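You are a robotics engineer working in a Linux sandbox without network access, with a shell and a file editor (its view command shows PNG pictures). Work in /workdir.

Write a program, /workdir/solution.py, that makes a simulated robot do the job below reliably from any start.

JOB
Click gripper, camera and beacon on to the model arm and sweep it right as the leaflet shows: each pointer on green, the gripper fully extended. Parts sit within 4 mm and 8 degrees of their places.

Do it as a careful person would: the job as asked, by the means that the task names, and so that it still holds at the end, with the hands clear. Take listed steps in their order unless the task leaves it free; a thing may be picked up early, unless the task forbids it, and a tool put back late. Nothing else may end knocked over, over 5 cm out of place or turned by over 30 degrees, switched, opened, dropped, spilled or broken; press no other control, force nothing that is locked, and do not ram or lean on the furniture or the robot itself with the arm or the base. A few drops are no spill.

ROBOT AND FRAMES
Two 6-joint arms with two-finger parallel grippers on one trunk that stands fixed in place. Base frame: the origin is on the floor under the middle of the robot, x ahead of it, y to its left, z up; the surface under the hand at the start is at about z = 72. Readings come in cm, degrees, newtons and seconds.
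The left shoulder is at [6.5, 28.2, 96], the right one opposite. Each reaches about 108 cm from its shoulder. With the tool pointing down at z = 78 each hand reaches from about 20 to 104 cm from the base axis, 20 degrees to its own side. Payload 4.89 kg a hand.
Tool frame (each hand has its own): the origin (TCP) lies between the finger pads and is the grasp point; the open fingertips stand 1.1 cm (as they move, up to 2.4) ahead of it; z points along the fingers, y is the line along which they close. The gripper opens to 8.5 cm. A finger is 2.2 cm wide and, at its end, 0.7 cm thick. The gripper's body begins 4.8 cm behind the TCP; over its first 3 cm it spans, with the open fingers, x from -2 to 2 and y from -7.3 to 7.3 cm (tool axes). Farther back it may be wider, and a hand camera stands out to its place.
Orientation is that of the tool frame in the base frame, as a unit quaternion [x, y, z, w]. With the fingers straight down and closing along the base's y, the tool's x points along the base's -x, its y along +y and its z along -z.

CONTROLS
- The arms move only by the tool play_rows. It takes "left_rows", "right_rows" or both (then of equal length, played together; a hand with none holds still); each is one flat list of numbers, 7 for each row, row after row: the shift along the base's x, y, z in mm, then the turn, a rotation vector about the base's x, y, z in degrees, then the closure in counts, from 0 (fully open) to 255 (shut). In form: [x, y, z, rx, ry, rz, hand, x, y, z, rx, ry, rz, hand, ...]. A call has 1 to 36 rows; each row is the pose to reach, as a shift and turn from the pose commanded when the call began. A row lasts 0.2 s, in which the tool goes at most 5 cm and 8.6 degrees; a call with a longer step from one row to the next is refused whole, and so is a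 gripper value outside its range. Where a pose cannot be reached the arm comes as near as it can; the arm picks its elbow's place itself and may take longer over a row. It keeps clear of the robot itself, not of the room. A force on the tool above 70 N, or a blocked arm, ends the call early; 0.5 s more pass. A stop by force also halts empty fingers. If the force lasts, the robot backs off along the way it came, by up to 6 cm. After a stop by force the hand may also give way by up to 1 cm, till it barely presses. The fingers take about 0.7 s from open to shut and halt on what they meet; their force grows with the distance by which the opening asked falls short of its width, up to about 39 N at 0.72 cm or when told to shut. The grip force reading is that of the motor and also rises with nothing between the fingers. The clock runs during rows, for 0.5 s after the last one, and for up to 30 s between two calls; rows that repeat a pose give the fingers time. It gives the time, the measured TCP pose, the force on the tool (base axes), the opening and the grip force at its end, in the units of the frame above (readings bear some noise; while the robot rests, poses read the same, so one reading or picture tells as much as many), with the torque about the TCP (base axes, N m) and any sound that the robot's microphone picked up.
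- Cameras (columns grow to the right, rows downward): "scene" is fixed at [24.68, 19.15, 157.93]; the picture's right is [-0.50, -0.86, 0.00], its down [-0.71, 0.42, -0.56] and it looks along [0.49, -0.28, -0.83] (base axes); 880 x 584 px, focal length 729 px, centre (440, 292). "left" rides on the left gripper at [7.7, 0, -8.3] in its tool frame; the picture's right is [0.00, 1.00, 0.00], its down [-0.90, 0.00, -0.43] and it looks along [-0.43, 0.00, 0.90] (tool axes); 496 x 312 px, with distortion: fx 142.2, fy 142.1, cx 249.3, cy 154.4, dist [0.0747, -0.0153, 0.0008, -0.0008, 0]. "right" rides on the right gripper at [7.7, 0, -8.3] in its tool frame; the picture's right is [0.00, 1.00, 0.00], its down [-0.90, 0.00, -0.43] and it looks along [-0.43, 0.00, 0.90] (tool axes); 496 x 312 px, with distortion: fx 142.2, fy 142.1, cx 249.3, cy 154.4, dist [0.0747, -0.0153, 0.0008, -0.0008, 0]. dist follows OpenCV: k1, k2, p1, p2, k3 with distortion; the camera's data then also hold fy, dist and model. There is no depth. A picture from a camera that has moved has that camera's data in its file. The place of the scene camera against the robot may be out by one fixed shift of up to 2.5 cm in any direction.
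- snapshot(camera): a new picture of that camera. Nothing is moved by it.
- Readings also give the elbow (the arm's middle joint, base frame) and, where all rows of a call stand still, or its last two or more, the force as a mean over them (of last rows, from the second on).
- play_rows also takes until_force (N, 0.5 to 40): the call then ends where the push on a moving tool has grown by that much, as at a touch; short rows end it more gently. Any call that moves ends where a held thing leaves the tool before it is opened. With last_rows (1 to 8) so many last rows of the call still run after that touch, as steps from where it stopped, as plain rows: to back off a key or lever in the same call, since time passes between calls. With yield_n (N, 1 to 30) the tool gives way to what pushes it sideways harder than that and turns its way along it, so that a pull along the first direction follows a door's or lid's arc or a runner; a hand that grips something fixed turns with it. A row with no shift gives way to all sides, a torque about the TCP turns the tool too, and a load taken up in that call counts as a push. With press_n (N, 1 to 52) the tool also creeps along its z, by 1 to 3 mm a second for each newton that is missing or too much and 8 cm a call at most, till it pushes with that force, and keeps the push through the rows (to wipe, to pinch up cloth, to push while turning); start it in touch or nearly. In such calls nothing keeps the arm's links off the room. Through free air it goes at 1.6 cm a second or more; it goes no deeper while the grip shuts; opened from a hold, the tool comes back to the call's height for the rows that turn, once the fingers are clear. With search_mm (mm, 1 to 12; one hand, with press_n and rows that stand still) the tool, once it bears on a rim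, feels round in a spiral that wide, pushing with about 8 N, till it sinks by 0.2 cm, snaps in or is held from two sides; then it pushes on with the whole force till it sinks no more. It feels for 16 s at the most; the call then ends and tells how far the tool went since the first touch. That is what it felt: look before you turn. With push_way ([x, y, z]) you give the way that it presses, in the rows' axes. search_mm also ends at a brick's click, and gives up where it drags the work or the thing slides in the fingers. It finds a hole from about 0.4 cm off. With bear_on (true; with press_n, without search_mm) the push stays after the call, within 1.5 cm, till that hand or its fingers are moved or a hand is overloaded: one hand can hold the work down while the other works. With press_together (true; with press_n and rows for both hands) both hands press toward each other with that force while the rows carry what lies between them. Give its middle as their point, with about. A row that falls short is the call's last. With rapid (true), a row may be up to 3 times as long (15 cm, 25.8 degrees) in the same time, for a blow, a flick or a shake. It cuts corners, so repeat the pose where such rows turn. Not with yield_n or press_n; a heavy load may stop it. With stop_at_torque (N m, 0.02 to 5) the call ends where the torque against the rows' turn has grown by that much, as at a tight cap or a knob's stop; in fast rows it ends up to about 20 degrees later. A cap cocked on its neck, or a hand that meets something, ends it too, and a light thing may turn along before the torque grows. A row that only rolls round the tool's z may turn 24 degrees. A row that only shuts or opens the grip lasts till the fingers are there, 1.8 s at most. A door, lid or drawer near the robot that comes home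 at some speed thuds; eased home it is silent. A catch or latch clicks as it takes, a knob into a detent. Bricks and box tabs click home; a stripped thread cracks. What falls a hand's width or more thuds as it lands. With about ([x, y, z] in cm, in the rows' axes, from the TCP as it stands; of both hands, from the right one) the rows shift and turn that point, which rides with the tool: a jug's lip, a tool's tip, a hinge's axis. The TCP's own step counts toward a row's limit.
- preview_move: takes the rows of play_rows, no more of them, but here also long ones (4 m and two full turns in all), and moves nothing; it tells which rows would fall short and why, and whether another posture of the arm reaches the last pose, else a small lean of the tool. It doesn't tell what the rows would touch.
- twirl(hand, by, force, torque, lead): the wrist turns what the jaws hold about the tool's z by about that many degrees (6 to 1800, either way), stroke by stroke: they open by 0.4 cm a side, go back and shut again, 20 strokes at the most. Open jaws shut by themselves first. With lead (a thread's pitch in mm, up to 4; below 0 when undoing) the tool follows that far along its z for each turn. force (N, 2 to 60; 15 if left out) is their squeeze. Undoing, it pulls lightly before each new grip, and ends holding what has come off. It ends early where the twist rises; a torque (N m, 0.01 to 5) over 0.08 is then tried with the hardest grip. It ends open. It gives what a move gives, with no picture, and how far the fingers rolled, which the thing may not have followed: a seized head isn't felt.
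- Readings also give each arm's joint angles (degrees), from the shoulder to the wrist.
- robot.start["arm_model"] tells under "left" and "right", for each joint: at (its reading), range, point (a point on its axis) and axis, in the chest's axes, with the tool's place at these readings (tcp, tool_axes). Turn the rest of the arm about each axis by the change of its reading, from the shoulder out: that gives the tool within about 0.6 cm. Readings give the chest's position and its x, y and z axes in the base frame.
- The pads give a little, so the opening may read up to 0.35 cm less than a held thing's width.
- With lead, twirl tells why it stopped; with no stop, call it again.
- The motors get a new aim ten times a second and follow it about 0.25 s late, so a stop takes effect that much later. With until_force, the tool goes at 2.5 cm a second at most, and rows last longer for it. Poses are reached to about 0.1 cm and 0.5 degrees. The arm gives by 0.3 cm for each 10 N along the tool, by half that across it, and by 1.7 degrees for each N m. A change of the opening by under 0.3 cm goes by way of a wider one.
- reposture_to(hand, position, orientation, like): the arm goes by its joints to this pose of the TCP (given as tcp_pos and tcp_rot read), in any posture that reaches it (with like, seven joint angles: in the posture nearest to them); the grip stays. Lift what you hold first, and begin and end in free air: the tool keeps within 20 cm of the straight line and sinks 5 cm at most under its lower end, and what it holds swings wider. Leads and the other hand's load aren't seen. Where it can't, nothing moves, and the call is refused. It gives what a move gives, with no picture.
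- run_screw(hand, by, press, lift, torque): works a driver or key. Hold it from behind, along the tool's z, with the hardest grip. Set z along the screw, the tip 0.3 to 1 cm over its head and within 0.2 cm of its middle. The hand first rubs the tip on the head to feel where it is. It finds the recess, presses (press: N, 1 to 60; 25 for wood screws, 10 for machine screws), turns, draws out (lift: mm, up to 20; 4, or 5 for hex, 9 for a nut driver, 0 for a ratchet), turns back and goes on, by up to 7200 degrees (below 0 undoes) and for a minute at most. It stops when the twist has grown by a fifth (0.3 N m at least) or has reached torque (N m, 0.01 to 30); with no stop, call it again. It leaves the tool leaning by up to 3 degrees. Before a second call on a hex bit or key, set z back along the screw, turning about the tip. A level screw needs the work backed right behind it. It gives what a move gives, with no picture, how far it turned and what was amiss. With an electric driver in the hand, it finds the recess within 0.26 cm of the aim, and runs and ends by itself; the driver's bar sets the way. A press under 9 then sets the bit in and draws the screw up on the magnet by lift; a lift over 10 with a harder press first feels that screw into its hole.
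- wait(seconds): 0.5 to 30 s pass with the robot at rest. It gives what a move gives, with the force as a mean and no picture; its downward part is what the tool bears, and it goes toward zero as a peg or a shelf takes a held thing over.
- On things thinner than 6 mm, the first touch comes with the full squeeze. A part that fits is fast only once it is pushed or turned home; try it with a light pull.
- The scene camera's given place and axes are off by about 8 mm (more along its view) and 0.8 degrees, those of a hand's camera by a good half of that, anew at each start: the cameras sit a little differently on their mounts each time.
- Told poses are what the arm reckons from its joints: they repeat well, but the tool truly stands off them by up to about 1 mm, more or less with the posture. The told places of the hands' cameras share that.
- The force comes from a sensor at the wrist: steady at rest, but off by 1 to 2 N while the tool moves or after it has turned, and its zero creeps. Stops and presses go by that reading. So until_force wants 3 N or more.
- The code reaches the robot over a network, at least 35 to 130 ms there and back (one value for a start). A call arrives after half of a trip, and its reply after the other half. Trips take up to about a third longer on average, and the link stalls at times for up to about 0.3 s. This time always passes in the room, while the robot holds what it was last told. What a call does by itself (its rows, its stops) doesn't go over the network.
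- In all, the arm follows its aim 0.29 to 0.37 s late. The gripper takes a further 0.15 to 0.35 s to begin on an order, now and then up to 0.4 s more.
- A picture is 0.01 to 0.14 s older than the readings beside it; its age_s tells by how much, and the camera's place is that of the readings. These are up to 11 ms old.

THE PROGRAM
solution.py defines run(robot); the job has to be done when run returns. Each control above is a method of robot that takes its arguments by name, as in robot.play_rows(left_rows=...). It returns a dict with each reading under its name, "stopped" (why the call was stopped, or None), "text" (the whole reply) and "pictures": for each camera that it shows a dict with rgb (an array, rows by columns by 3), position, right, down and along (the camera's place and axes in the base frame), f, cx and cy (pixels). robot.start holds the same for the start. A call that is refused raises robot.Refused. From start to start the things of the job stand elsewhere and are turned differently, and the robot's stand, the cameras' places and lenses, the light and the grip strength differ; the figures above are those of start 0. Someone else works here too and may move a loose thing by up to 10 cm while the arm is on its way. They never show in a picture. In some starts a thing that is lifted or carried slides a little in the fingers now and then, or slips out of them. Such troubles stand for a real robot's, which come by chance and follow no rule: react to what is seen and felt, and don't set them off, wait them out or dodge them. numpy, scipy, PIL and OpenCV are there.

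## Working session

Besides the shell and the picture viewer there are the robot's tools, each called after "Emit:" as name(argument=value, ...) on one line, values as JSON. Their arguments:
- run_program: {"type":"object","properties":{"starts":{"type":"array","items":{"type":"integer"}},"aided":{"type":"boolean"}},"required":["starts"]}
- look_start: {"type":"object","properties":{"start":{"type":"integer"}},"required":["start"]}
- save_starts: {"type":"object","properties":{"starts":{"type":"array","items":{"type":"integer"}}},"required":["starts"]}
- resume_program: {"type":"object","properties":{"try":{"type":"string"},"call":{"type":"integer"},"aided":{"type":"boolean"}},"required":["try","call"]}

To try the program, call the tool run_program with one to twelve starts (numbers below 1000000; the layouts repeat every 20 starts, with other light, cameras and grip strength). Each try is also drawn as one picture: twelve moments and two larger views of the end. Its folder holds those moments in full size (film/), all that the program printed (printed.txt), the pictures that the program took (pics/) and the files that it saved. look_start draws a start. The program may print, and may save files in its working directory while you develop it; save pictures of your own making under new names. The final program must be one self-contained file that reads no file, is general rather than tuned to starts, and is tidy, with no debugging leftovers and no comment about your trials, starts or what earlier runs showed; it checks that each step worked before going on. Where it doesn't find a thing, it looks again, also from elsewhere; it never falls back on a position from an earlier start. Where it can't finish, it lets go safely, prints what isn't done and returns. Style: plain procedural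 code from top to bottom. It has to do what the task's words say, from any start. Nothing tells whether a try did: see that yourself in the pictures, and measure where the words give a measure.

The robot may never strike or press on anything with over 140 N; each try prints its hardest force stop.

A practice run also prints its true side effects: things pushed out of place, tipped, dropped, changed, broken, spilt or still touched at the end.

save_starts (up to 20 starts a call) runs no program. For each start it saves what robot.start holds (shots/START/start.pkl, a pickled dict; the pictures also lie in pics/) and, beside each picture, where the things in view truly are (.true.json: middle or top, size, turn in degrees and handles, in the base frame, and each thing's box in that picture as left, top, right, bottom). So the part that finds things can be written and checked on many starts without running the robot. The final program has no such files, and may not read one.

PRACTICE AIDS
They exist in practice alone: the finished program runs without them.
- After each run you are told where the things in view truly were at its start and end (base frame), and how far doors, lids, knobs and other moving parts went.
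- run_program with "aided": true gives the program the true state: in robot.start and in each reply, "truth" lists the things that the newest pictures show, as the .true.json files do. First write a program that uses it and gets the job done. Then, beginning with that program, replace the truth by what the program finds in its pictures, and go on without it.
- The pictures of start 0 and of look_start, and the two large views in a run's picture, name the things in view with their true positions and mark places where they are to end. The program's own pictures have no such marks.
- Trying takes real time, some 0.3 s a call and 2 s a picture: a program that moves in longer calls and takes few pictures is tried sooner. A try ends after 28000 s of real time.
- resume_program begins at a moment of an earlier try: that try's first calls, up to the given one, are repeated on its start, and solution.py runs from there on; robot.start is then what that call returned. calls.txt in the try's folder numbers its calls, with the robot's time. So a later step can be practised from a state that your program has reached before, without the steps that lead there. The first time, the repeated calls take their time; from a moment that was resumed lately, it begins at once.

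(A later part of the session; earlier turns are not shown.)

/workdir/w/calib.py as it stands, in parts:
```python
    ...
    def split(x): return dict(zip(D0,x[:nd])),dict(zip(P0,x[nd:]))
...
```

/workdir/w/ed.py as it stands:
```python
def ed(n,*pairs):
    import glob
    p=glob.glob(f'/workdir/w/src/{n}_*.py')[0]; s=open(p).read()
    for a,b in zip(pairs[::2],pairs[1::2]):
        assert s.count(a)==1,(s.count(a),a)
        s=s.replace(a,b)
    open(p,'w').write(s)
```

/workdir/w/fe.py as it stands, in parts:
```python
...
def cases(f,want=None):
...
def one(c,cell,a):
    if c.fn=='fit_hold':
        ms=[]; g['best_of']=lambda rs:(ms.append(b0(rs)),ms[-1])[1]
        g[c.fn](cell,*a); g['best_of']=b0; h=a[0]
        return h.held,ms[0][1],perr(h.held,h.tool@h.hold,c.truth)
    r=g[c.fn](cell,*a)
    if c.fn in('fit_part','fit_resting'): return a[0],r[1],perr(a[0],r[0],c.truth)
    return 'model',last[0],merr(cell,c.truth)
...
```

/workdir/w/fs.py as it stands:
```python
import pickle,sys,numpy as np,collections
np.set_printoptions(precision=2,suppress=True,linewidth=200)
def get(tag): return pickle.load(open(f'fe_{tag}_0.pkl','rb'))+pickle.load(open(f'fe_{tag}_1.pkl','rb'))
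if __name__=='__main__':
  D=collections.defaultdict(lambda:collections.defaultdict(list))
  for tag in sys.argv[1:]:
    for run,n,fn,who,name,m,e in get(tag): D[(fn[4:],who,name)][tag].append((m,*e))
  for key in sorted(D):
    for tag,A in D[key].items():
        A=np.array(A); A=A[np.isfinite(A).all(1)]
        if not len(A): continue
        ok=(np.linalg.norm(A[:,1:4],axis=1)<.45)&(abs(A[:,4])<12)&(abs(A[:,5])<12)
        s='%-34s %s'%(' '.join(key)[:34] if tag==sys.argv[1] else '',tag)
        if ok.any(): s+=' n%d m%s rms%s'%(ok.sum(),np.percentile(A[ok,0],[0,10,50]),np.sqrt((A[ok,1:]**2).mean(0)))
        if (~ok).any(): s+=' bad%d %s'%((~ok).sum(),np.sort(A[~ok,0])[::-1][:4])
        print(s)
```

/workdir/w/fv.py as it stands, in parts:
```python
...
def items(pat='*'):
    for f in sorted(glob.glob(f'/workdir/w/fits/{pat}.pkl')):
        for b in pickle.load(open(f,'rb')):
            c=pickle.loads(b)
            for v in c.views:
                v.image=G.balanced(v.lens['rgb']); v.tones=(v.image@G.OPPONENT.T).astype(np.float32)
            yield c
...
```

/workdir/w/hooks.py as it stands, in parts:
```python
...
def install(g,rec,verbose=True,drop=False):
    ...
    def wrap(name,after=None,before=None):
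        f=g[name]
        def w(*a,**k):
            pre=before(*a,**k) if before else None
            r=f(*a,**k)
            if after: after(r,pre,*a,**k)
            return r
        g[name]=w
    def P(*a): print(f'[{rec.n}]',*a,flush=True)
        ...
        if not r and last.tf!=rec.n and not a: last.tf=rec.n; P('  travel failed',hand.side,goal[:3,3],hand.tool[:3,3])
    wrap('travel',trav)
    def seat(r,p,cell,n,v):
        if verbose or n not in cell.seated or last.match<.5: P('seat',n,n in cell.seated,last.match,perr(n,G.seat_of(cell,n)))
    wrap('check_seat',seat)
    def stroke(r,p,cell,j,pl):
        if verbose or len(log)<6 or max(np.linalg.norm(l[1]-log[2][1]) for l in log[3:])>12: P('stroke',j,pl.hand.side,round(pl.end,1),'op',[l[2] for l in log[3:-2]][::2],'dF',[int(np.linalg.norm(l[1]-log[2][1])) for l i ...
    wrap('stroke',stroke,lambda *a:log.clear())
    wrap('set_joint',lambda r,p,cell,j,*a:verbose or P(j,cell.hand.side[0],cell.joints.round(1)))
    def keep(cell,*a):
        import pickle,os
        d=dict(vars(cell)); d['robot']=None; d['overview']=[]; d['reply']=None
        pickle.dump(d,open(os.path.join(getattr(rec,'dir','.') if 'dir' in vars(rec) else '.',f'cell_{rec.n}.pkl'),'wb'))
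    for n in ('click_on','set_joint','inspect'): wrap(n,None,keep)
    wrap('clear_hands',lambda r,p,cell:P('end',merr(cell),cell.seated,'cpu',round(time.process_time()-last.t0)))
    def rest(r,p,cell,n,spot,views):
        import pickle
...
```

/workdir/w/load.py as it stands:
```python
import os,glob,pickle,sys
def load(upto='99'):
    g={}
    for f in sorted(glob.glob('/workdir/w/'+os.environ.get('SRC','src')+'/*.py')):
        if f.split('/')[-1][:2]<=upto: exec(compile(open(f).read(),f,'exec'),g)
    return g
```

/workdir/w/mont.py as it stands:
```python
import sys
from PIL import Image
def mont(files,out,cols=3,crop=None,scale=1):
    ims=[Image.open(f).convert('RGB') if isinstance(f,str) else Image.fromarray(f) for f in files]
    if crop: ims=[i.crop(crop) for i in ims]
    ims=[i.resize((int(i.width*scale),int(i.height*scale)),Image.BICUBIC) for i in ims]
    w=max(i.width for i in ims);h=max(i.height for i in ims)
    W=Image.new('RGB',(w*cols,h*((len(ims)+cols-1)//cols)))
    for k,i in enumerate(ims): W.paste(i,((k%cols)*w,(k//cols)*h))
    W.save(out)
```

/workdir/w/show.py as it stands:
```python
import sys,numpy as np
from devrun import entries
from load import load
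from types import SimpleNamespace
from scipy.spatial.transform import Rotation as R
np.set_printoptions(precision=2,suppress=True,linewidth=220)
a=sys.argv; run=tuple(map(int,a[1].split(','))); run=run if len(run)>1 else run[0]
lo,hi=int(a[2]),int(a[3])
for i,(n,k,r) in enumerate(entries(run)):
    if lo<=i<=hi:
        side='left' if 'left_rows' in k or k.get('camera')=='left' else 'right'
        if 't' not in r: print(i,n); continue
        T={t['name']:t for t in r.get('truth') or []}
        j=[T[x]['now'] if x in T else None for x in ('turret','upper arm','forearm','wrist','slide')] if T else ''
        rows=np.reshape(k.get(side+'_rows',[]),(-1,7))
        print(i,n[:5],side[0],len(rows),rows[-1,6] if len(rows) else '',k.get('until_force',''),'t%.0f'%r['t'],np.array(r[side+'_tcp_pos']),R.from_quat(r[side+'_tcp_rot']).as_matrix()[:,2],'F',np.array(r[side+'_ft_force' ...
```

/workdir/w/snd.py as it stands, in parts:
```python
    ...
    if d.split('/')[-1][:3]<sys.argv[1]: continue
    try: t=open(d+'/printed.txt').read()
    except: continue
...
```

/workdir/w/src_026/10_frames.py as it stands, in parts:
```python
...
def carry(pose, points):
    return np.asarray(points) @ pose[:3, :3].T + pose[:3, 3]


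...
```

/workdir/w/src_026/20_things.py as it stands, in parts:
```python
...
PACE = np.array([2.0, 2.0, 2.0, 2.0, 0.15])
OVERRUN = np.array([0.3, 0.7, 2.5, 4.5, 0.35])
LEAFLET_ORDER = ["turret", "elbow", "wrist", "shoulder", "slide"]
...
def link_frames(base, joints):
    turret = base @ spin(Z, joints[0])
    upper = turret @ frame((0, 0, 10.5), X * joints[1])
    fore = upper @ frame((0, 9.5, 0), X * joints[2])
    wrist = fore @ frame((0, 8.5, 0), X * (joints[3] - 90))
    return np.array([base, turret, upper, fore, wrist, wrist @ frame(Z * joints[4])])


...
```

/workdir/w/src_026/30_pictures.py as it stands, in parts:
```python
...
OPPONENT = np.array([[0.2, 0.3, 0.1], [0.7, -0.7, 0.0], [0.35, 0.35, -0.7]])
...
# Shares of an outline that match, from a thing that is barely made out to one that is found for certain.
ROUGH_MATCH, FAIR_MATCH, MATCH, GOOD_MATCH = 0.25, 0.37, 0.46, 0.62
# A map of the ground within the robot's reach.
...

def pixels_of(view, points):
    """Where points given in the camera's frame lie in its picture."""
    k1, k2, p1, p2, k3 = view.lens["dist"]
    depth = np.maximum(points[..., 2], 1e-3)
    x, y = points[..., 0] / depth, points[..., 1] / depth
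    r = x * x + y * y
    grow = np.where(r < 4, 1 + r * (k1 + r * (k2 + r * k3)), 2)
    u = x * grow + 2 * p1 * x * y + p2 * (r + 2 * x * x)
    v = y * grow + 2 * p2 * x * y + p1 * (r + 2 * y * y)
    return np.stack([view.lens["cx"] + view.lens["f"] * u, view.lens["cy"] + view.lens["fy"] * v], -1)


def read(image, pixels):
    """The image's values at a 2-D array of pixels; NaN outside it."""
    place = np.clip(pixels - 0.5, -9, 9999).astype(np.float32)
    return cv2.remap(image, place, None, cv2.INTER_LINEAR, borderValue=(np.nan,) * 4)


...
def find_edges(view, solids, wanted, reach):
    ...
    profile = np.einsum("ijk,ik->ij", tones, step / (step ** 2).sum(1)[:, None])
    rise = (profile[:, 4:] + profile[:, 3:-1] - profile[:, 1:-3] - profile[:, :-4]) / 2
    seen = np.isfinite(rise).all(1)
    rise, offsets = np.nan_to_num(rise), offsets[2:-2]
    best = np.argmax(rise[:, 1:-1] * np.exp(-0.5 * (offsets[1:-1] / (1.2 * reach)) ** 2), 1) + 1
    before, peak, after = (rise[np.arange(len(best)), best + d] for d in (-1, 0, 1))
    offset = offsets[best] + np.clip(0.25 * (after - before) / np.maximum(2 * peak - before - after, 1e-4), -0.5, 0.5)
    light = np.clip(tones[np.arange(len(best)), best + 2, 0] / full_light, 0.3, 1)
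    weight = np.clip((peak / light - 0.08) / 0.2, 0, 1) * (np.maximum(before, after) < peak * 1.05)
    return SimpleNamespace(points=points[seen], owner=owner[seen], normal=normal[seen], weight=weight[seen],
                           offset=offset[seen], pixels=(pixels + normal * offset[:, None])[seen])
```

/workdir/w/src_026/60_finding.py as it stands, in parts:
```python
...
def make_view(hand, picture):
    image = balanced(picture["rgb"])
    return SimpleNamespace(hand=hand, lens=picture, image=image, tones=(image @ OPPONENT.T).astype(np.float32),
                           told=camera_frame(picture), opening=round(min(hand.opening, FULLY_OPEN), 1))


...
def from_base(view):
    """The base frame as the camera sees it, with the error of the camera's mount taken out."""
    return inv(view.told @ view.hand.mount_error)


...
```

```bash
cd /workdir/w; export OMP_NUM_THREADS=1 OPENBLAS_NUM_THREADS=1; timeout 280 python grab.py 26 src_026 0 48; rm -rf vD vE; cp -r src vD; cp -r src vE
python - <<'E'
s=open('vD/60_finding.py').read()
s=s.replace('''tones=(image @ OPPONENT.T).astype(np.float32),''','''tones=sharpened(image @ OPPONENT.T),''')
open('vD/60_finding.py','w').write(s)
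s=open('vD/30_pictures.py').read()
s=s.replace('''def pixels_of(''','''def sharpened(image):
    return (2 * image - cv2.GaussianBlur(image, (0, 0), 1.0)).astype(np.float32)


def pixels_of(''')
open('vD/30_pictures.py','w').write(s)
s=open('vE/30_pictures.py').read()
s=s.replace("(peak / light - 0.08) / 0.2","(peak / light - 0.07) / 0.14")
open('vE/30_pictures.py','w').write(s)
E
cat > f48.py <<'E'
import os,sys
os.environ['SRC']=sys.argv[1]
from fe import *
o={}
for c,cell,a in cases('fits/26_48.pkl',lambda c:c.fn in('fit_resting','fit_hold') or c.who in('still_there','check_seat')):
    c.truth={}; n,m,e=one(c,cell,a); o.setdefault(c.fn[4:]+'/'+c.who[:5],[]).append(f'{n[0]}{m:.2f}')
print(sys.argv[1],*[k+': '+' '.join(v) for k,v in o.items()],sep='\n  ')
E
python f48.py src > o1.txt & python f48.py vD > o2.txt; wait; python f48.py vE; cat o1.txt o2.txt
```

```text
(26, 48) 292 60
vE
  resting/look_: g0.59 g0.67 c0.61 c0.56 b0.65
  part/still: g0.67 g0.64 g0.63 g0.64 c0.43 c0.44 c0.51 c0.47 b0.66 b0.55
  hold/bring: g0.57 c0.30 b0.31
  hold/inser: g0.54 c0.30 b0.38
  part/check: g0.59 c0.56 b0.71 g0.78 c0.79 b0.71
src
  resting/look_: g0.54 g0.62 c0.53 c0.49 b0.62
  part/still: g0.61 g0.56 g0.59 g0.56 c0.39 c0.38 c0.43 c0.40 b0.62 b0.50
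  hold/bring: g0.49 c0.22 b0.31
  hold/inser: g0.46 c0.24 b0.38
  part/check: g0.55 c0.50 b0.67 g0.77 c0.79 b0.71
vD
  resting/look_: g0.58 g0.67 c0.61 c0.57 b0.62
  part/still: g0.65 g0.64 g0.61 g0.64 c0.44 c0.42 c0.48 c0.43 b0.64 b0.51
  hold/bring: g0.56 c0.30 b0.32
  hold/inser: g0.54 c0.28 b0.38
  part/check: g0.60 c0.58 b0.68 g0.78 c0.79 b0.71
```

```bash
cd /workdir/w; export OMP_NUM_THREADS=1 OPENBLAS_NUM_THREADS=1; mv fits/26_48.pkl ./f26_48.pkl; for v in E D; do (python fe.py v$v $v 0 & python fe.py v$v $v 1; wait); done; python fs.py B D E | cut -c1-150 | grep -v "^model\|^mount" | awk 'NR<=27 || NR>37'
```

```text
hold bring_over beacon             B n26 m[0.24 0.28 0.33] rms[0.07 0.05 0.13 1.64 0.  ]
                                   D n26 m[0.29 0.32 0.35] rms[0.07 0.05 0.13 1.63 0.  ]
                                   E n26 m[0.29 0.33 0.37] rms[0.07 0.05 0.13 1.64 0.  ]
hold bring_over camera             B n27 m[0.25 0.28 0.4 ] rms[0.05 0.05 0.11 0.73 0.38]
                                   D n27 m[0.29 0.33 0.46] rms[0.05 0.05 0.12 0.77 0.38]
                                   E n27 m[0.29 0.3  0.45] rms[0.05 0.05 0.11 0.74 0.38]
hold bring_over gripper            B n27 m[0.48 0.54 0.66] rms[0.07 0.08 0.12 1.18 0.48]
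                                   D n27 m[0.5  0.56 0.68] rms[0.07 0.08 0.12 1.18 0.48]
                                   E n27 m[0.5  0.56 0.68] rms[0.07 0.08 0.12 1.18 0.48]
hold insert beacon                 B n25 m[0.18 0.24 0.29] rms[0.08 0.05 0.12 1.66 0.  ]
                                   D n25 m[0.23 0.25 0.32] rms[0.08 0.05 0.11 1.65 0.  ]
                                   E n25 m[0.21 0.25 0.3 ] rms[0.08 0.05 0.13 1.65 0.  ]
hold insert camera                 B n25 m[0.09 0.13 0.27] rms[0.04 0.04 0.09 0.68 0.32]
                                   D n25 m[0.09 0.14 0.31] rms[0.04 0.04 0.09 0.69 0.32]
                                   E n25 m[0.09 0.13 0.29] rms[0.04 0.04 0.09 0.69 0.32]
hold insert gripper                B n30 m[0.45 0.53 0.6 ] rms[0.07 0.07 0.17 1.08 0.45]
                                   D n30 m[0.52 0.55 0.63] rms[0.07 0.07 0.17 1.07 0.45]
                                   E n30 m[0.5  0.55 0.63] rms[0.07 0.07 0.17 1.07 0.45]
hold set_down beacon               B n6 m[0.24 0.32 0.5 ] rms[0.08 0.06 0.07 2.86 0.  ] bad1 [0.03]
                                   D n6 m[0.25 0.35 0.53] rms[0.08 0.06 0.07 2.86 0.  ] bad1 [0.04]
                                   E n6 m[0.25 0.35 0.52] rms[0.07 0.06 0.06 2.86 0.  ] bad1 [0.04]
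hold set_down camera               B n11 m[0.03 0.15 0.5 ] rms[0.13 0.07 0.07 1.14 0.6 ] bad1 [0.02]
                                   D n11 m[0.04 0.12 0.51] rms[0.13 0.07 0.07 1.13 0.6 ] bad1 [0.03]
                                   E n11 m[0.04 0.15 0.51] rms[0.13 0.07 0.11 1.28 0.6 ] bad1 [0.03]
hold set_down gripper              B n7 m[0.59 0.63 0.66] rms[0.07 0.03 0.08 0.87 0.57]
                                   D n7 m[0.61 0.63 0.66] rms[0.07 0.03 0.08 0.86 0.57]
                                   E n7 m[0.6  0.64 0.66] rms[0.07 0.03 0.08 0.86 0.57]
part check_seat beacon             B n51 m[0.56 0.65 0.7 ] rms[0.08 0.06 0.13 1.51 0.  ]
                                   D n51 m[0.56 0.66 0.7 ] rms[0.07 0.06 0.12 1.56 0.  ]
                                   E n51 m[0.58 0.67 0.71] rms[0.07 0.06 0.12 1.49 0.  ]
part check_seat camera             B n51 m[0.62 0.67 0.74] rms[0.06 0.06 0.06 1.28 0.43]
                                   D n51 m[0.65 0.69 0.76] rms[0.06 0.06 0.06 1.28 0.42]
                                   E n51 m[0.65 0.69 0.76] rms[0.06 0.06 0.06 1.28 0.41]
part check_seat gripper            B n51 m[0.59 0.69 0.75] rms[0.06 0.07 0.07 0.72 0.41] bad1 [0.06]
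                                   D n51 m[0.63 0.71 0.78] rms[0.06 0.07 0.07 0.69 0.41] bad1 [0.08]
                                   E n51 m[0.62 0.71 0.77] rms[0.06 0.07 0.07 0.72 0.41] bad1 [0.07]
part look_at_part beacon           B n34 m[0.2  0.59 0.71] rms[0.05 0.06 0.08 1.72 0.  ] bad13 [0.3  0.19 0.17 0.11]
                                   D n34 m[0.59 0.62 0.74] rms[0.05 0.05 0.08 1.74 0.  ] bad13 [0.29 0.29 0.17 0.12]
                                   E n35 m[0.17 0.62 0.75] rms[0.05 0.08 0.09 1.68 0.  ] bad12 [0.23 0.2  0.13 0.13]
part look_at_part camera           B n28 m[0.4  0.58 0.66] rms[0.05 0.06 0.05 0.71 4.13] bad35 [0.58 0.57 0.53 0.53]
                                   D n28 m[0.43 0.6  0.67] rms[0.05 0.06 0.05 0.7  4.19] bad35 [0.61 0.58 0.55 0.54]
                                   E n28 m[0.45 0.61 0.68] rms[0.05 0.06 0.05 0.72 4.19] bad35 [0.59 0.58 0.55 0.55]
part look_at_part gripper          B n17 m[0.59 0.65 0.81] rms[0.04 0.05 0.04 0.4  0.99] bad116 [0.34 0.33 0.3  0.3 ]
                                   D n18 m[0.4  0.57 0.82] rms[0.04 0.05 0.05 0.45 3.33] bad115 [0.36 0.32 0.31 0.28]
                                   E n17 m[0.41 0.66 0.82] rms[0.04 0.05 0.05 0.47 2.08] bad116 [0.35 0.33 0.33 0.32]
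part look_at_seat beacon           B n1 m[0.64 0.64 0.64] rms[0.   0.04 0.14 0.97 0.  ] bad1 [0.02]
                                   D n1 m[0.66 0.66 0.66] rms[0.   0.04 0.15 0.84 0.  ] bad1 [0.01]
                                   E n1 m[0.65 0.65 0.65] rms[0.   0.04 0.14 1.03 0.  ] bad1 [0.]
part look_at_seat camera           B n3 m[0.66 0.68 0.75] rms[0.06 0.1  0.04 0.83 0.75] bad1 [0.13]
                                   D n3 m[0.68 0.7  0.79] rms[0.06 0.1  0.03 0.8  0.82] bad1 [0.15]
                                   E n3 m[0.68 0.7  0.77] rms[0.06 0.1  0.04 0.84 0.76] bad1 [0.17]
part look_at_seat gripper          B n1 m[0.75 0.75 0.75] rms[0.03 0.11 0.02 0.36 0.11] bad7 [0.22 0.13 0.12 0.09]
                                   D n1 m[0.77 0.77 0.77] rms[0.03 0.12 0.03 0.4  0.02] bad7 [0.22 0.17 0.16 0.16]
                                   E n1 m[0.76 0.76 0.76] rms[0.03 0.11 0.02 0.36 0.11] bad7 [0.22 0.15 0.14 0.13]
part still_there beacon            B n70 m[0.43 0.49 0.59] rms[0.05 0.06 0.1  1.97 0.  ]
                                   D n70 m[0.46 0.53 0.62] rms[0.05 0.06 0.1  1.97 0.  ]
                                   E n70 m[0.48 0.55 0.62] rms[0.05 0.06 0.1  1.97 0.  ]
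part still_there camera            B n91 m[0.29 0.5  0.66] rms[0.05 0.06 0.05 0.61 0.82] bad1 [0.]
                                   D n91 m[0.34 0.52 0.68] rms[0.05 0.06 0.05 0.61 0.83] bad1 [0.]
                                   E n91 m[0.33 0.54 0.68] rms[0.05 0.06 0.05 0.61 0.82] bad1 [0.]
part still_there gripper           B n86 m[0.5  0.64 0.72] rms[0.06 0.06 0.04 0.49 0.45]
                                   D n86 m[0.56 0.65 0.74] rms[0.06 0.06 0.04 0.49 0.46]
                                   E n86 m[0.56 0.66 0.74] rms[0.06 0.06 0.04 0.49 0.45]
resting look_at_part beacon        B n40 m[0.57 0.61 0.7 ] rms[0.05 0.05 0.08 2.09 0.  ] bad2 [0.22 0.2 ]
                                   D n40 m[0.59 0.63 0.73] rms[0.05 0.05 0.08 2.1  0.  ] bad2 [0.22 0.19]
                                   E n40 m[0.6  0.64 0.74] rms[0.05 0.05 0.08 2.11 0.  ] bad2 [0.19 0.19]
resting look_at_part camera        B n43 m[0.51 0.6  0.74] rms[0.05 0.05 0.05 0.78 0.93] bad1 [0.51]
                                   D n43 m[0.57 0.62 0.76] rms[0.05 0.05 0.05 0.79 0.98] bad1 [0.53]
                                   E n43 m[0.59 0.63 0.76] rms[0.05 0.05 0.05 0.78 0.98] bad1 [0.53]
resting look_at_part gripper       B n44 m[0.59 0.66 0.77] rms[0.06 0.05 0.05 0.68 0.51] bad40 [0.32 0.28 0.28 0.28]
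                                   D n44 m[0.63 0.69 0.79] rms[0.05 0.05 0.05 0.75 0.49] bad40 [0.33 0.33 0.32 0.31]
                                   E n44 m[0.64 0.69 0.79] rms[0.05 0.05 0.05 0.74 0.51] bad40 [0.36 0.32 0.31 0.3 ]
```

```bash
cd /workdir/w; cp vE/30_pictures.py src/30_pictures.py; python - <<'E'
from ed import ed
ed('30','= 0.25, 0.37, 0.46, 0.62','= 0.25, 0.39, 0.46, 0.64')
ed('20','OVERRUN = np.array([0.3, 0.7, 2.5, 4.5, 0.35])','OVERRUN = np.array([0.3, 0.7, 2.5, 4.5, 0.65])')
s=open('hooks.py').read()
s=s.replace("wrap('set_joint',lambda r,p,cell,j,*a:verbose or P(j,cell.hand.side[0],cell.joints.round(1)))","wrap('set_joint',lambda r,p,cell,j,*a:verbose or p==rec.n or P(j,cell.hand.side[0],cell.joints.round(1)),lambda *a:rec.n)")
s=s.replace("if verbose or len(log)<6 or","if verbose or j=='slide' or len(log)<6 or")
open('hooks.py','w').write(s)
E
cp -r src src_027; python build.py quiet
```

```text
1601
```

Emit:
run_program(starts=[44,50,54,56,59,61])

```text
start 44: the program ran to its end; ended at 627 s after 255 calls; force stops 0; side effects: none; picture: runs/027_start44/film.png
truly, at the start (base frame, cm): beacon middle [70.3, 19.6, 74.1], turned -115.0 degrees; model gripper middle [68.7, -0.7, 74.2], turned 49.0 degrees; model camera middle [75.0, 7.4, 73.9], turned -88.0 degrees; turret middle [72.5, -13.7, 81.0], turned to -45.0 degrees (shut -45.0, open 0.0); upper arm middle [77.8, -8.4, 82.5], turned to -90.0 degrees (shut -90.0, open 45.0); parts block middle [69.0, 16.9, 72.6], turned -115.0 degrees; slide middle [85.2, -1.0, 86.9], slid to -0.0 (shut 0.0, open 3.0); forearm middle [84.0, -2.2, 82.5], turned to -0.0 degrees (shut 0.0, open 110.0); wrist middle [85.8, -0.4, 84.7], turned to 90.0 degrees (shut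 -30.0, open 90.0)
truly, at the end (base frame, cm): beacon middle [67.7, -9.2, 75.1], turned 159.0 degrees; model gripper middle [72.5, -33.2, 93.3], turned 180.0 degrees; model camera middle [72.5, -28.1, 97.8], turned 0.0 degrees; wrist middle [72.5, -25.9, 96.1], turned to 46.1 degrees (shut -30.0, open 90.0); slide middle [72.5, -30.7, 94.0], slid to 3.0 (shut 0.0, open 3.0); forearm middle [72.5, -22.1, 95.1], turned to 44.0 degrees (shut 0.0, open 110.0); upper arm middle [72.5, -15.7, 89.8], turned to 15.5 degrees (shut -90.0, open 45.0); turret middle [72.5, -13.7, 81.0], turned to -0.0 degrees (shut -45.0, open 0.0); parts block middle [69.0, 16.9, 72.6], turned -115.0 degrees
truly, parts that move: turret turns from -45 (shut) to 0 (open) degrees: -45 at the start, -45 to 0 on the way, -0 at the end; upper arm turns from -90 (shut) to 45 (open) degrees: -90 at the start, -90 to 15.5 on the way, 15.5 at the end; slide slides from 0 (shut) to 30 (open) mm: -0 at the start, -0 to 30 on the way, 30 at the end; forearm turns from 0 (shut) to 110 (open) degrees: -0 at the start, -0 to 45.8 on the way, 44 at the end; wrist turns from -30 (shut) to 90 (open) degrees: 90 at the start, 46.1 to 90 on the way, 46.1 at the end
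[44] pick gripper True left w 2.96 3.0 tilt8
   [54]  snap
[93] pick camera True right w 2.17 2.18 tilt8
   [101]  snap
[123] pick beacon True left w 2.13 2.11 tilt4
   [132]  snap
[157] turret l [-0.1  0.   0.1 90.1  0.1]
[176] elbow l [ 0.  -0.1 46.4 89.8 -0.1]
[193] wrist l [ 0.1  0.1 44.1 42.6 -0.2]
[215] shoulder r [ -3.7 103.7  43.7  47.8  -0. ]
[225] stroke slide right 3.6 op [2.38, 2.38] dF [2, 4, 4, 7, 1, 1]
[231] slide r [  0.  105.8  43.5  45.9   2.9]
[255] end [ 72.53 -13.64  71.98] [ -0.01 105.62  43.75  45.62   2.94] ['gripper', 'camera', 'beacon'] cpu 38
Done.

start 50: the program ran to its end; ended at 650 s after 267 calls; force stops 0; side effects: none; picture: runs/027_start50/film.png
truly, at the start (base frame, cm): beacon middle [69.0, 31.0, 73.9], turned -3.0 degrees; model gripper middle [75.4, 7.7, 74.2], turned -113.0 degrees; model camera middle [80.7, 15.0, 73.9], turned 124.0 degrees; turret middle [77.5, -3.7, 81.0], turned to -45.0 degrees (shut -45.0, open 0.0); parts block middle [73.5, 22.3, 72.6], turned -90.0 degrees; upper arm middle [82.8, 1.6, 82.5], turned to -90.0 degrees (shut -90.0, open 45.0); slide middle [90.2, 9.0, 86.9], slid to -0.0 (shut 0.0, open 3.0); wrist middle [90.8, 9.6, 84.7], turned to 90.0 degrees (shut -30.0, open 90.0); forearm middle [89.0, 7.8, 82.5], turned to -0.0 degrees (shut 0.0, open 110.0)
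truly, at the end (base frame, cm): beacon middle [72.7, 0.8, 75.1], turned -27.0 degrees; model gripper middle [77.5, -23.4, 93.0], turned 0.0 degrees; model camera middle [77.5, -18.4, 97.6], turned -180.0 degrees; slide middle [77.5, -20.9, 93.7], slid to 3.0 (shut 0.0, open 3.0); wrist middle [77.5, -16.2, 95.9], turned to 46.0 degrees (shut -30.0, open 90.0); forearm middle [77.5, -12.3, 95.0], turned to 43.8 degrees (shut 0.0, open 110.0); upper arm middle [77.5, -5.8, 89.7], turned to 16.6 degrees (shut -90.0, open 45.0)
truly, parts that move: turret turns from -45 (shut) to 0 (open) degrees: -45 at the start, -45 to 0 on the way, -0 at the end; upper arm turns from -90 (shut) to 45 (open) degrees: -90 at the start, -90 to 16.6 on the way, 16.6 at the end; slide slides from 0 (shut) to 30 (open) mm: -0 at the start, -0 to 30 on the way, 30 at the end; wrist turns from -30 (shut) to 90 (open) degrees: 90 at the start, 46 to 90 on the way, 46 at the end; forearm turns from 0 (shut) to 110 (open) degrees: -0 at the start, -0 to 45.9 on the way, 43.8 at the end
[46] pick gripper True left w 2.96 2.99 tilt8
   [54]  snap
[75] pick camera True left w 2.17 2.2 tilt12
   [83]  snap
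[101]   there False 0.0 [69.06 31.   72.08]
[101] pick beacon False left w 2.13 3.74 tilt4
[121] pick beacon True left w 2.13 2.16 tilt4
   [129]  snap
[153] turret l [-0.1 -0.1  0.  90.2  0. ]
[171] elbow l [-0.1  0.1 46.  89.8 -0. ]
[187] wrist l [ 0.1 -0.  43.9 47.   0. ]
[216] stroke shoulder right 105.7 op [2.23, 2.23, 2.23, 2.23] dF [0, 11, 11, 12, 11, 13, 13, 1, 1]
[223] shoulder r [ -3.4 105.6  43.   47.1  -0. ]
[235] stroke slide right 3.6 op [2.41, 2.41] dF [1, 3, 4, 5, 0, 0]
[243] slide r [  0.1 106.2  44.2  45.9   3. ]
[267] end [77.49 -3.86 72.  ] [  0.17 106.19  43.99  46.14   2.91] ['gripper', 'camera', 'beacon'] cpu 38
Done.

start 54: the program ran to its end; ended at 619 s after 254 calls; force stops 0; side effects: none; picture: runs/027_start54/film.png
truly, at the start (base frame, cm): beacon middle [53.5, 21.9, 73.9], turned 48.0 degrees; model gripper middle [59.9, 9.6, 74.2], turned -139.0 degrees; model camera middle [73.0, 13.2, 73.9], turned -20.0 degrees; turret middle [72.5, -3.7, 81.0], turned to -45.0 degrees (shut -45.0, open 0.0); upper arm middle [77.8, 1.6, 82.5], turned to -90.0 degrees (shut -90.0, open 45.0); slide middle [85.2, 9.0, 86.9], slid to -0.0 (shut 0.0, open 3.0); forearm middle [84.0, 7.8, 82.5], turned to -0.0 degrees (shut 0.0, open 110.0); wrist middle [85.8, 9.6, 84.7], turned to 90.0 degrees (shut -30.0, open 90.0); parts block middle [72.6, 19.3, 72.6], turned -121.0 degrees
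truly, at the end (base frame, cm): beacon middle [67.7, 0.8, 75.1], turned -13.0 degrees; model gripper middle [72.3, -23.2, 93.5], turned 179.0 degrees; model camera middle [72.3, -18.1, 97.9], turned -1.0 degrees; slide middle [72.3, -20.7, 94.1], slid to 3.0 (shut 0.0, open 3.0); wrist middle [72.4, -15.9, 96.1], turned to 43.9 degrees (shut -30.0, open 90.0); forearm middle [72.4, -12.1, 95.1], turned to 45.0 degrees (shut 0.0, open 110.0); upper arm middle [72.5, -5.7, 89.8], turned to 15.1 degrees (shut -90.0, open 45.0)
truly, parts that move: turret turns from -45 (shut) to 0 (open) degrees: -45 at the start, -45 to -0 on the way, -0.6 at the end; upper arm turns from -90 (shut) to 45 (open) degrees: -90 at the start, -90 to 15.1 on the way, 15.1 at the end; slide slides from 0 (shut) to 30 (open) mm: -0 at the start, -0 to 30 on the way, 30 at the end; forearm turns from 0 (shut) to 110 (open) degrees: -0 at the start, -0 to 46.2 on the way, 45 at the end; wrist turns from -30 (shut) to 90 (open) degrees: 90 at the start, 43.9 to 90 on the way, 43.9 at the end
[45] pick gripper True left w 2.96 3.0 tilt0
   [55]  snap
[75] pick camera True left w 2.17 2.19 tilt0
   [83]  snap
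[104] pick beacon True left w 2.13 2.16 tilt4
   [113]  snap
[137] turret l [ 0.2 -0.   0.  90.6  0.1]
[155] elbow l [-0.3  0.5 46.5 89.8 -0. ]
[172] wrist l [-0.1  0.3 45.6 44.8  0.1]
[210] shoulder r [ -3.2 103.3  44.8  45.5  -0.1]
[220] stroke slide right 3.6 op [2.37, 2.37] dF [1, 4, 4, 6, 0, 1]
[228] slide r [ -0.7 105.   45.1  43.8   2.9]
[254] end [72.53 -3.65 72.05] [ -0.84 105.13  45.    43.49   2.85] ['gripper', 'camera', 'beacon'] cpu 35
Done.

start 56: the program ran to its end; ended at 636 s after 255 calls; force stops 0; side effects: none; picture: runs/027_start56/film.png
truly, at the start (base frame, cm): beacon middle [76.5, 23.7, 73.9], turned -138.0 degrees; model gripper middle [63.2, 7.6, 74.2], turned 41.0 degrees; model camera middle [65.2, 24.9, 73.9], turned -174.0 degrees; turret middle [77.5, -3.7, 81.0], turned to -45.0 degrees (shut -45.0, open 0.0); upper arm middle [82.8, 1.6, 82.5], turned to -90.0 degrees (shut -90.0, open 45.0); parts block middle [62.1, 23.2, 72.6], turned -58.0 degrees; slide middle [90.2, 9.0, 86.9], slid to -0.0 (shut 0.0, open 3.0); forearm middle [89.0, 7.8, 82.5], turned to -0.0 degrees (shut 0.0, open 110.0); wrist middle [90.8, 9.6, 84.7], turned to 90.0 degrees (shut -30.0, open 90.0)
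truly, at the end (base frame, cm): beacon middle [72.7, 0.8, 75.1], turned -166.0 degrees; model gripper middle [77.5, -23.5, 92.8], turned 180.0 degrees; model camera middle [77.5, -18.5, 97.4], turned 0.0 degrees; slide middle [77.5, -21.0, 93.5], slid to 3.0 (shut 0.0, open 3.0); wrist middle [77.5, -16.2, 95.7], turned to 44.0 degrees (shut -30.0, open 90.0); parts block middle [62.1, 23.2, 72.6], turned -58.0 degrees; forearm middle [77.5, -12.4, 94.8], turned to 45.9 degrees (shut 0.0, open 110.0); upper arm middle [77.5, -5.8, 89.7], turned to 16.3 degrees (shut -90.0, open 45.0)
truly, parts that move: turret turns from -45 (shut) to 0 (open) degrees: -45 at the start, -45 to 0 on the way, -0 at the end; upper arm turns from -90 (shut) to 45 (open) degrees: -90 at the start, -90 to 16.3 on the way, 16.3 at the end; slide slides from 0 (shut) to 30 (open) mm: -0 at the start, -0 to 30 on the way, 30 at the end; forearm turns from 0 (shut) to 110 (open) degrees: -0 at the start, -0 to 46.4 on the way, 45.9 at the end; wrist turns from -30 (shut) to 90 (open) degrees: 90 at the start, 44 to 90 on the way, 44 at the end
[45] pick gripper True left w 2.96 3.0 tilt8
   [55]  snap
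[76] pick camera True left w 2.17 2.18 tilt12
   [85]  snap
[106] pick beacon True left w 2.13 2.11 tilt4
   [115]  snap
[139] turret l [ 0.1 -0.1  0.1 90.   0. ]
[157] elbow l [-0.3  0.3 46.7 89.4 -0.1]
[176] wrist l [-0.1  0.  45.8 45.9  0.1]
[214] shoulder r [ -1.5 104.5  45.8  45.9  -0. ]
[224] stroke slide right 3.6 op [2.38, 2.38] dF [1, 4, 5, 6, 0, 0]
[230] slide r [  0.1 106.2  45.9  43.9   3. ]
[255] end [77.57 -3.72 72.  ] [  0.12 106.3   45.86  43.48   2.91] ['gripper', 'camera', 'beacon'] cpu 35
Done.

start 59: the program ran to its end; ended at 744 s after 288 calls; force stops 0; side effects: none; picture: runs/027_start59/film.png
truly, at the start (base frame, cm): beacon middle [80.9, 14.3, 73.9], turned 143.0 degrees; model gripper middle [59.3, -16.8, 74.2], turned 69.0 degrees; model camera middle [77.8, -4.8, 73.9], turned 165.0 degrees; turret middle [77.5, -23.7, 81.0], turned to -45.0 degrees (shut -45.0, open 0.0); upper arm middle [82.8, -18.4, 82.5], turned to -90.0 degrees (shut -90.0, open 45.0); slide middle [90.2, -11.0, 86.9], slid to -0.0 (shut 0.0, open 3.0); forearm middle [89.0, -12.2, 82.5], turned to -0.0 degrees (shut 0.0, open 110.0); wrist middle [90.8, -10.4, 84.7], turned to 90.0 degrees (shut -30.0, open 90.0)
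truly, at the end (base frame, cm): beacon middle [72.7, -19.2, 75.1], turned 134.0 degrees; model gripper middle [77.3, -43.3, 93.3], turned 179.0 degrees; model camera middle [77.4, -38.2, 97.9], turned -1.0 degrees; forearm middle [77.4, -32.2, 95.1], turned to 43.2 degrees (shut 0.0, open 110.0); wrist middle [77.4, -36.0, 96.2], turned to 46.2 degrees (shut -30.0, open 90.0); slide middle [77.3, -40.7, 94.0], slid to 3.0 (shut 0.0, open 3.0); upper arm middle [77.5, -25.8, 89.7], turned to 15.9 degrees (shut -90.0, open 45.0); turret middle [77.5, -23.7, 81.0], turned to -0.6 degrees (shut -45.0, open 0.0)
truly, parts that move: turret turns from -45 (shut) to 0 (open) degrees: -45 at the start, -45 to 0 on the way, -0.6 at the end; upper arm turns from -90 (shut) to 45 (open) degrees: -90 at the start, -90 to 15.9 on the way, 15.9 at the end; slide slides from 0 (shut) to 30 (open) mm: -0 at the start, -0 to 30 on the way, 30 at the end; forearm turns from 0 (shut) to 110 (open) degrees: -0 at the start, -0 to 45.5 on the way, 43.2 at the end; wrist turns from -30 (shut) to 90 (open) degrees: 90 at the start, 46.2 to 90 on the way, 46.2 at the end
[66] pick gripper True right w 2.15 2.21 tilt8
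   [67] 18 (right hand): the held thing left the tool; the comm thud
[67]   travel failed right [ 89.9  -11.1   94.58] [ 85.08 -11.54  93.28]
[90] pick gripper True right w 2.96 3.0 tilt12
   [98]  snap
[119] pick camera True right w 2.17 2.21 tilt8
   [127]  snap
[150] pick beacon True left w 2.13 2.16 tilt4
   [158]  snap
[184] turret l [-0.1 -0.1  0.1 89.9  0. ]
[203] elbow r [ 0.4  0.1 46.1 89.3 -0.1]
[222] wrist r [ 0.2  0.4 43.4 47.6  0. ]
[244] shoulder r [ -3.5 104.3  42.9  47.6  -0. ]
[254] stroke slide right 3.6 op [2.35, 2.35] dF [1, 4, 4, 7, 1, 0]
[262] slide r [ -0.9 106.2  43.   45.6   2.9]
[288] end [ 77.44 -23.56  72.  ] [ -0.65 105.93  43.09  45.62   2.87] ['gripper', 'camera', 'beacon'] cpu 40
Done.

start 61: the program ran to its end; ended at 758 s after 291 calls; force stops 0; side effects: none; picture: runs/027_start61/film.png
truly, at the start (base frame, cm): beacon middle [76.1, 21.6, 73.9], turned 85.0 degrees; model gripper middle [63.3, 12.9, 74.2], turned 27.0 degrees; model camera middle [71.2, 26.0, 73.9], turned -16.0 degrees; turret middle [67.5, 1.3, 81.0], turned to -45.0 degrees (shut -45.0, open 0.0); upper arm middle [72.8, 6.6, 82.5], turned to -90.0 degrees (shut -90.0, open 45.0); parts block middle [63.5, 27.3, 72.6], turned -90.0 degrees; slide middle [80.2, 14.0, 86.9], slid to -0.0 (shut 0.0, open 3.0); forearm middle [79.0, 12.8, 82.5], turned to -0.0 degrees (shut 0.0, open 110.0); wrist middle [80.8, 14.6, 84.7], turned to 90.0 degrees (shut -30.0, open 90.0)
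truly, at the end (base frame, cm): beacon middle [62.7, 5.8, 75.1], turned 86.0 degrees; model gripper middle [67.5, -18.6, 92.7], turned 180.0 degrees; model camera middle [67.5, -13.6, 97.3], turned 180.0 degrees; slide middle [67.5, -16.1, 93.4], slid to 3.0 (shut 0.0, open 3.0); wrist middle [67.5, -11.3, 95.7], turned to 44.2 degrees (shut -30.0, open 90.0); forearm middle [67.5, -7.5, 94.8], turned to 45.7 degrees (shut 0.0, open 110.0); parts block middle [63.5, 27.3, 72.6], turned -90.0 degrees; upper arm middle [67.5, -0.9, 89.7], turned to 16.7 degrees (shut -90.0, open 45.0); turret middle [67.5, 1.3, 81.0], turned to -0.0 degrees (shut -45.0, open 0.0)
truly, parts that move: turret turns from -45 (shut) to 0 (open) degrees: -45 at the start, -45 to -0 on the way, -0 at the end; upper arm turns from -90 (shut) to 45 (open) degrees: -90 at the start, -90 to 16.7 on the way, 16.7 at the end; slide slides from 0 (shut) to 30 (open) mm: -0 at the start, -0 to 30 on the way, 30 at the end; forearm turns from 0 (shut) to 110 (open) degrees: -0 at the start, -0 to 46.4 on the way, 45.7 at the end; wrist turns from -30 (shut) to 90 (open) degrees: 90 at the start, 44.2 to 90 on the way, 44.2 at the end
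[48] pick gripper True left w 2.15 2.19 tilt0
   [59]  snap
[59] push 0.0 left [ 0.03  0.03 -0.17] Fz [0.3, 5.4, -0.1, 3.1, 4.4] F [-0.8  0.8  4.4]
[80] pick camera True left w 2.17 2.19 tilt4
   [89]  snap
[117] pick beacon True left w 2.13 2.12 tilt4
   [125]  snap
[152] turret l [-0.2  0.   0.2 89.6  0.1]
[171] elbow l [-0.   0.6 46.5 89.2 -0. ]
[189] wrist l [-0.1  0.2 45.6 45.6  0. ]
[227] shoulder l [ -0.1 105.   45.4  45.8   0. ]
[257] stroke slide right 3.6 op [2.36, 2.36] dF [1, 4, 3, 7, 0, 0]
[265] slide r [ -0.2 106.9  45.3  44.2   2.9]
[291] end [67.57  1.38 71.98] [ -0.02 106.81  45.67  43.41   2.87] ['gripper', 'camera', 'beacon'] cpu 41
Done.
```

```bash
cd /workdir/w; export OMP_NUM_THREADS=1; python show.py 27,50 98 122 | grep -v snapshot | cut -c1-100 | sed -n '1,3p;12,20p'; ls ../runs/027_start50/film
```

```text
98 play_ l 4 142.0  t214 [70.   35.77 79.66] [-0.2  -0.61 -0.77] F [0.2 8.  0.7] M [-0.71 -0.03  0.2
99 play_ l 26 142.0  t220 [69.06 33.36 79.75] [-0.16 -0.34 -0.93] F [0.3 5.2 1.7] M [-0.57  0.    0.
100 play_ l 22 142.0  t226 [69.11 31.62 81.04] [-0.01 -0.08 -1.  ] F [0.1 1.8 1.9] M [-0.24  0.01  0
116 play_ l 2 142.0  t256 [73.79 30.3  81.15] [ 0.07 -0.   -1.  ] F [1.  5.2 1.8] M [-0.7   0.15 -0.
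118 play_ l 11 142.0 6 t259 [74.13 30.18 76.13] [ 0.07 -0.   -1.  ] F [-0.2  0.8  0.1] M [-0.12 -0.0
120 play_ l 4 253.0  t261 [74.13 30.18 76.12] [ 0.07 -0.   -1.  ] F [-0.3  0.5  0. ] M [-0.07 -0.03 
121 play_ l 9 253.0  t264 [74.12 30.19 79.65] [ 0.07 -0.   -1.  ] F [-0.4  0.4 -0.7] M [-0.06 -0.06 
122 play_ l 15 253.0  t267 [72.65  0.91 80.54] [ 0.06 -0.03 -1.  ] F [-0.3 -0.6 -0.2] M [ 0.08 -0.03
00_0s.png
01_21s.png
02_55s.png
03_84s.png
04_115s.png
05_158s.png
06_207s.png
07_264s.png
08_334s.png
09_419s.png
10_525s.png
11_650s.png
```

View /workdir/runs/027_start50/film.png

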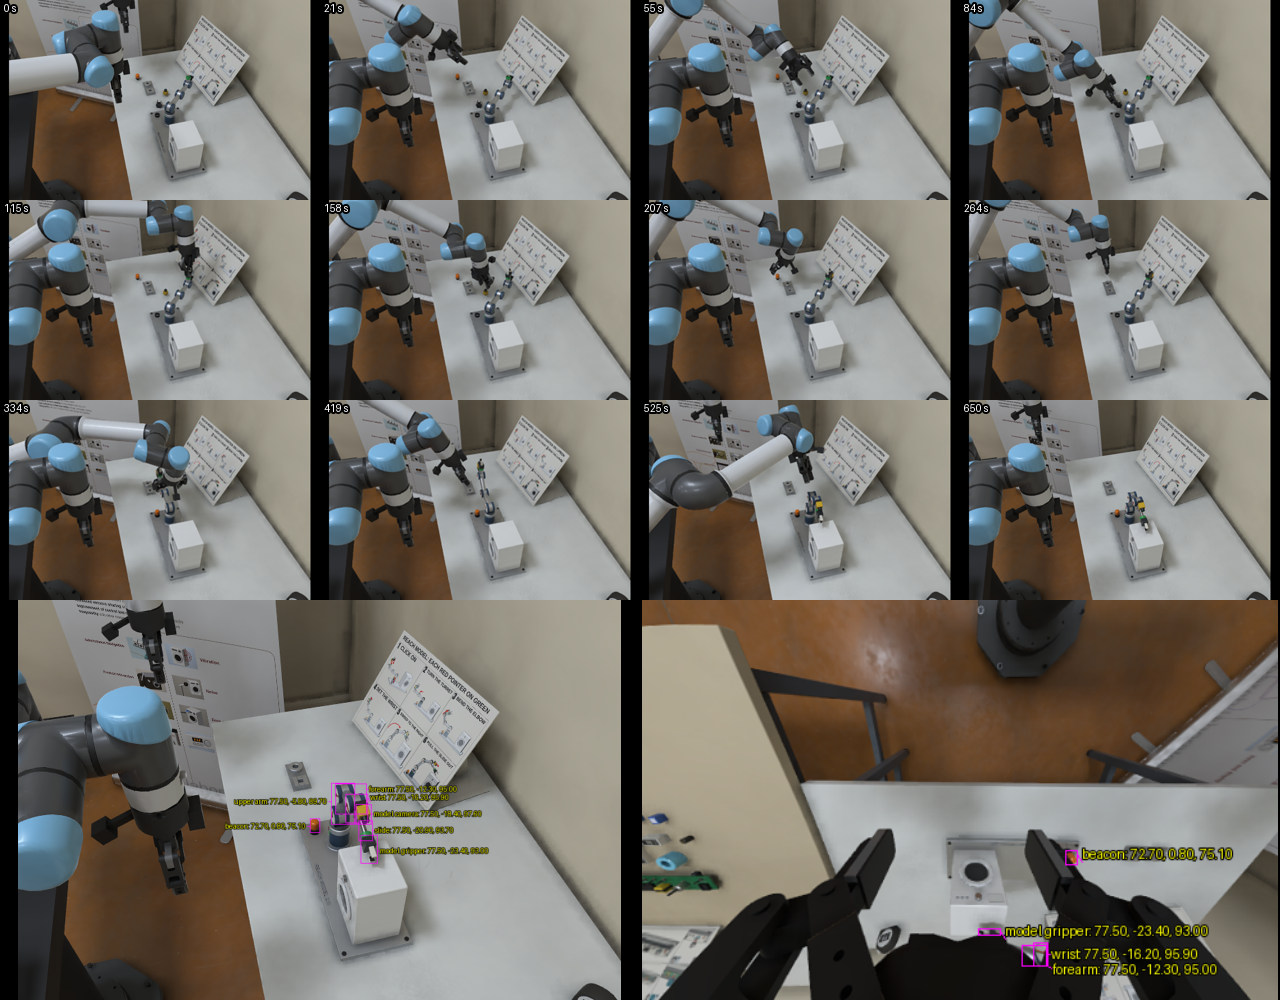

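```bash
cd /workdir/w; export OMP_NUM_THREADS=1; ls ../runs/027_start50 | tr '\n' ' '; cat ../runs/027_start50/pics/$(ls ../runs/027_start50/pics | grep json | tail -1); cat rp.py load.py | head -70
```

```text
calls.txt cell_137.pkl cell_153.pkl cell_171.pkl cell_187.pkl cell_223.pkl cell_243.pkl cell_31.pkl cell_61.pkl cell_91.pkl film film.png log.pkl pics printed.txt rest.pkl solution.py {"position": [81.02, -7.22, 109.34], "right": [-0.8461, -0.491, 0.2078], "down": [-0.502, 0.8649, -0.0003], "along": [-0.1796, -0.1046, -0.9781], "f": 142.2, "cx": 249.3, "cy": 154.4, "fy": 142.1, "dist": [0.0747, -0.0153, 0.0008, -0.0008, 0], "model": "radial", "age_s": 0.036}from load import load
from devrun import *
from types import SimpleNamespace
from mont import mont
import cv2
np.set_printoptions(precision=2,suppress=True,linewidth=200)
def overlay(G,v,solids,n,k=3,box=None,reach=2,centre=None):
    e=G.find_edges(v,solids,n,reach)
    im=np.clip(v.image*200,0,255).astype(np.uint8); im=cv2.resize(im,None,fx=k,fy=k,interpolation=cv2.INTER_CUBIC)
    if e is not None:
        for q in G.pixels_of(v,e.points): cv2.circle(im,tuple(int(c*k) for c in q),0,(255,255,0),-1)
        for q,w,o in zip(e.pixels,e.weight,e.offset): cv2.circle(im,tuple(int(c*k) for c in q),1 if k>3 else 0,(255,0,255) if w>.3 and abs(o)<.7 else (0,200,255) if w<=.3 else (255,0,0),-1)
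    if box:
        c=centre if centre is not None else np.median(e.pixels,0) if e is not None else (248,156)
        c=np.clip(np.array(c).astype(int),(box//2,box//2),(496-box//2,312-box//2)); im=im[(c[1]-box//2)*k:(c[1]+box//2)*k,(c[0]-box//2)*k:(c[0]+box//2)*k]
    return im
def watch(g,keep):
    fit0=g['fit']
    def fit(views,bodies,frames_at,backdrops,spread,reaches):
        r=fit0(views,bodies,frames_at,backdrops,spread,reaches)
        keep.append(SimpleNamespace(views=views,n=sum(map(len,bodies)),change=r[0],match=r[1],solids=[g['placed'](zip(frames_at(r[0],v),bodies))+b for v,b in zip(views,backdrops)]))
        return r
    g['fit']=fit
import os,glob,pickle,sys
def load(upto='99'):
    g={}
    for f in sorted(glob.glob('/workdir/w/'+os.environ.get('SRC','src')+'/*.py')):
        if f.split('/')[-1][:2]<=upto: exec(compile(open(f).read(),f,'exec'),g)
    return g
```

```bash
cd /workdir/w; export OMP_NUM_THREADS=1; cat > dials.py <<'E'
"""rectified dials from the last pictures of runs: dials.py RUNDIR..."""
from rp import *
import glob,json,sys,re
from PIL import Image
g=load('99'); G=SimpleNamespace(**g)
def tiles(d):
    txt=open(d+'/printed.txt').read()
    cells=sorted(glob.glob(d+'/cell_*.pkl'),key=lambda f:int(re.findall(r'_(\d+)\.pkl',f)[0]))
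    cell=pickle.load(open(cells[-1],'rb')); F=G.link_frames(cell.base,cell.joints); views=[]
    for f in sorted(glob.glob(d+'/pics/*.json'))[-13:]:
        p=json.load(open(f)); p['rgb']=np.array(Image.open(f[:-4]+'png').convert('RGB')); views.append(G.make_view(cell.hands[f.split('_')[-1][:-5]],p))
    out=[]
    for k in(2,3,4):
        c=G.carry(F[k],(-1.75,0,0))
        def sc(v): e=v.told[:3,3]-c; px=G.pixels_of(v,G.carry(G.from_base(v),c)); return -e[0]/np.linalg.norm(e)**2*(30<px[0]<466 and 20<px[1]<175)
        v=max(views,key=sc); u=np.linspace(2.4,-2.4,84)
        pts=c+u[None,:,None]*G.Y+u[:,None,None]*G.Z
        out.append(np.clip(np.nan_to_num(G.read(v.image,G.pixels_of(v,G.carry(G.from_base(v),pts))))*230,0,255).astype(np.uint8))
    im=np.ascontiguousarray(np.hstack(out+[np.zeros((84,6,3),np.uint8)])); cv2.putText(im,d.split('start')[-1],(2,12),0,.45,(255,0,255),1); return im
mont([tiles(d) for d in sys.argv[1:]],'a.png',4,scale=1.3)
E
python dials.py ../runs/026_start{42,43,46,48,49,52,53,55,57} ../runs/027_* ../runs/025_start{40,45,47,51,58}
```

```text
Traceback (most recent call last):
  File "/workdir/w/dials.py", line 20, in <module>
    mont([tiles(d) for d in sys.argv[1:]],'a.png',4,scale=1.3)
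          ~~~~~^^^
  File "/workdir/w/dials.py", line 9, in tiles
    cell=pickle.load(open(cells[-1],'rb')); F=G.link_frames(cell.base,cell.joints); views=[]
                                                            ^^^^^^^^^
AttributeError: 'dict' object has no attribute 'base'
```

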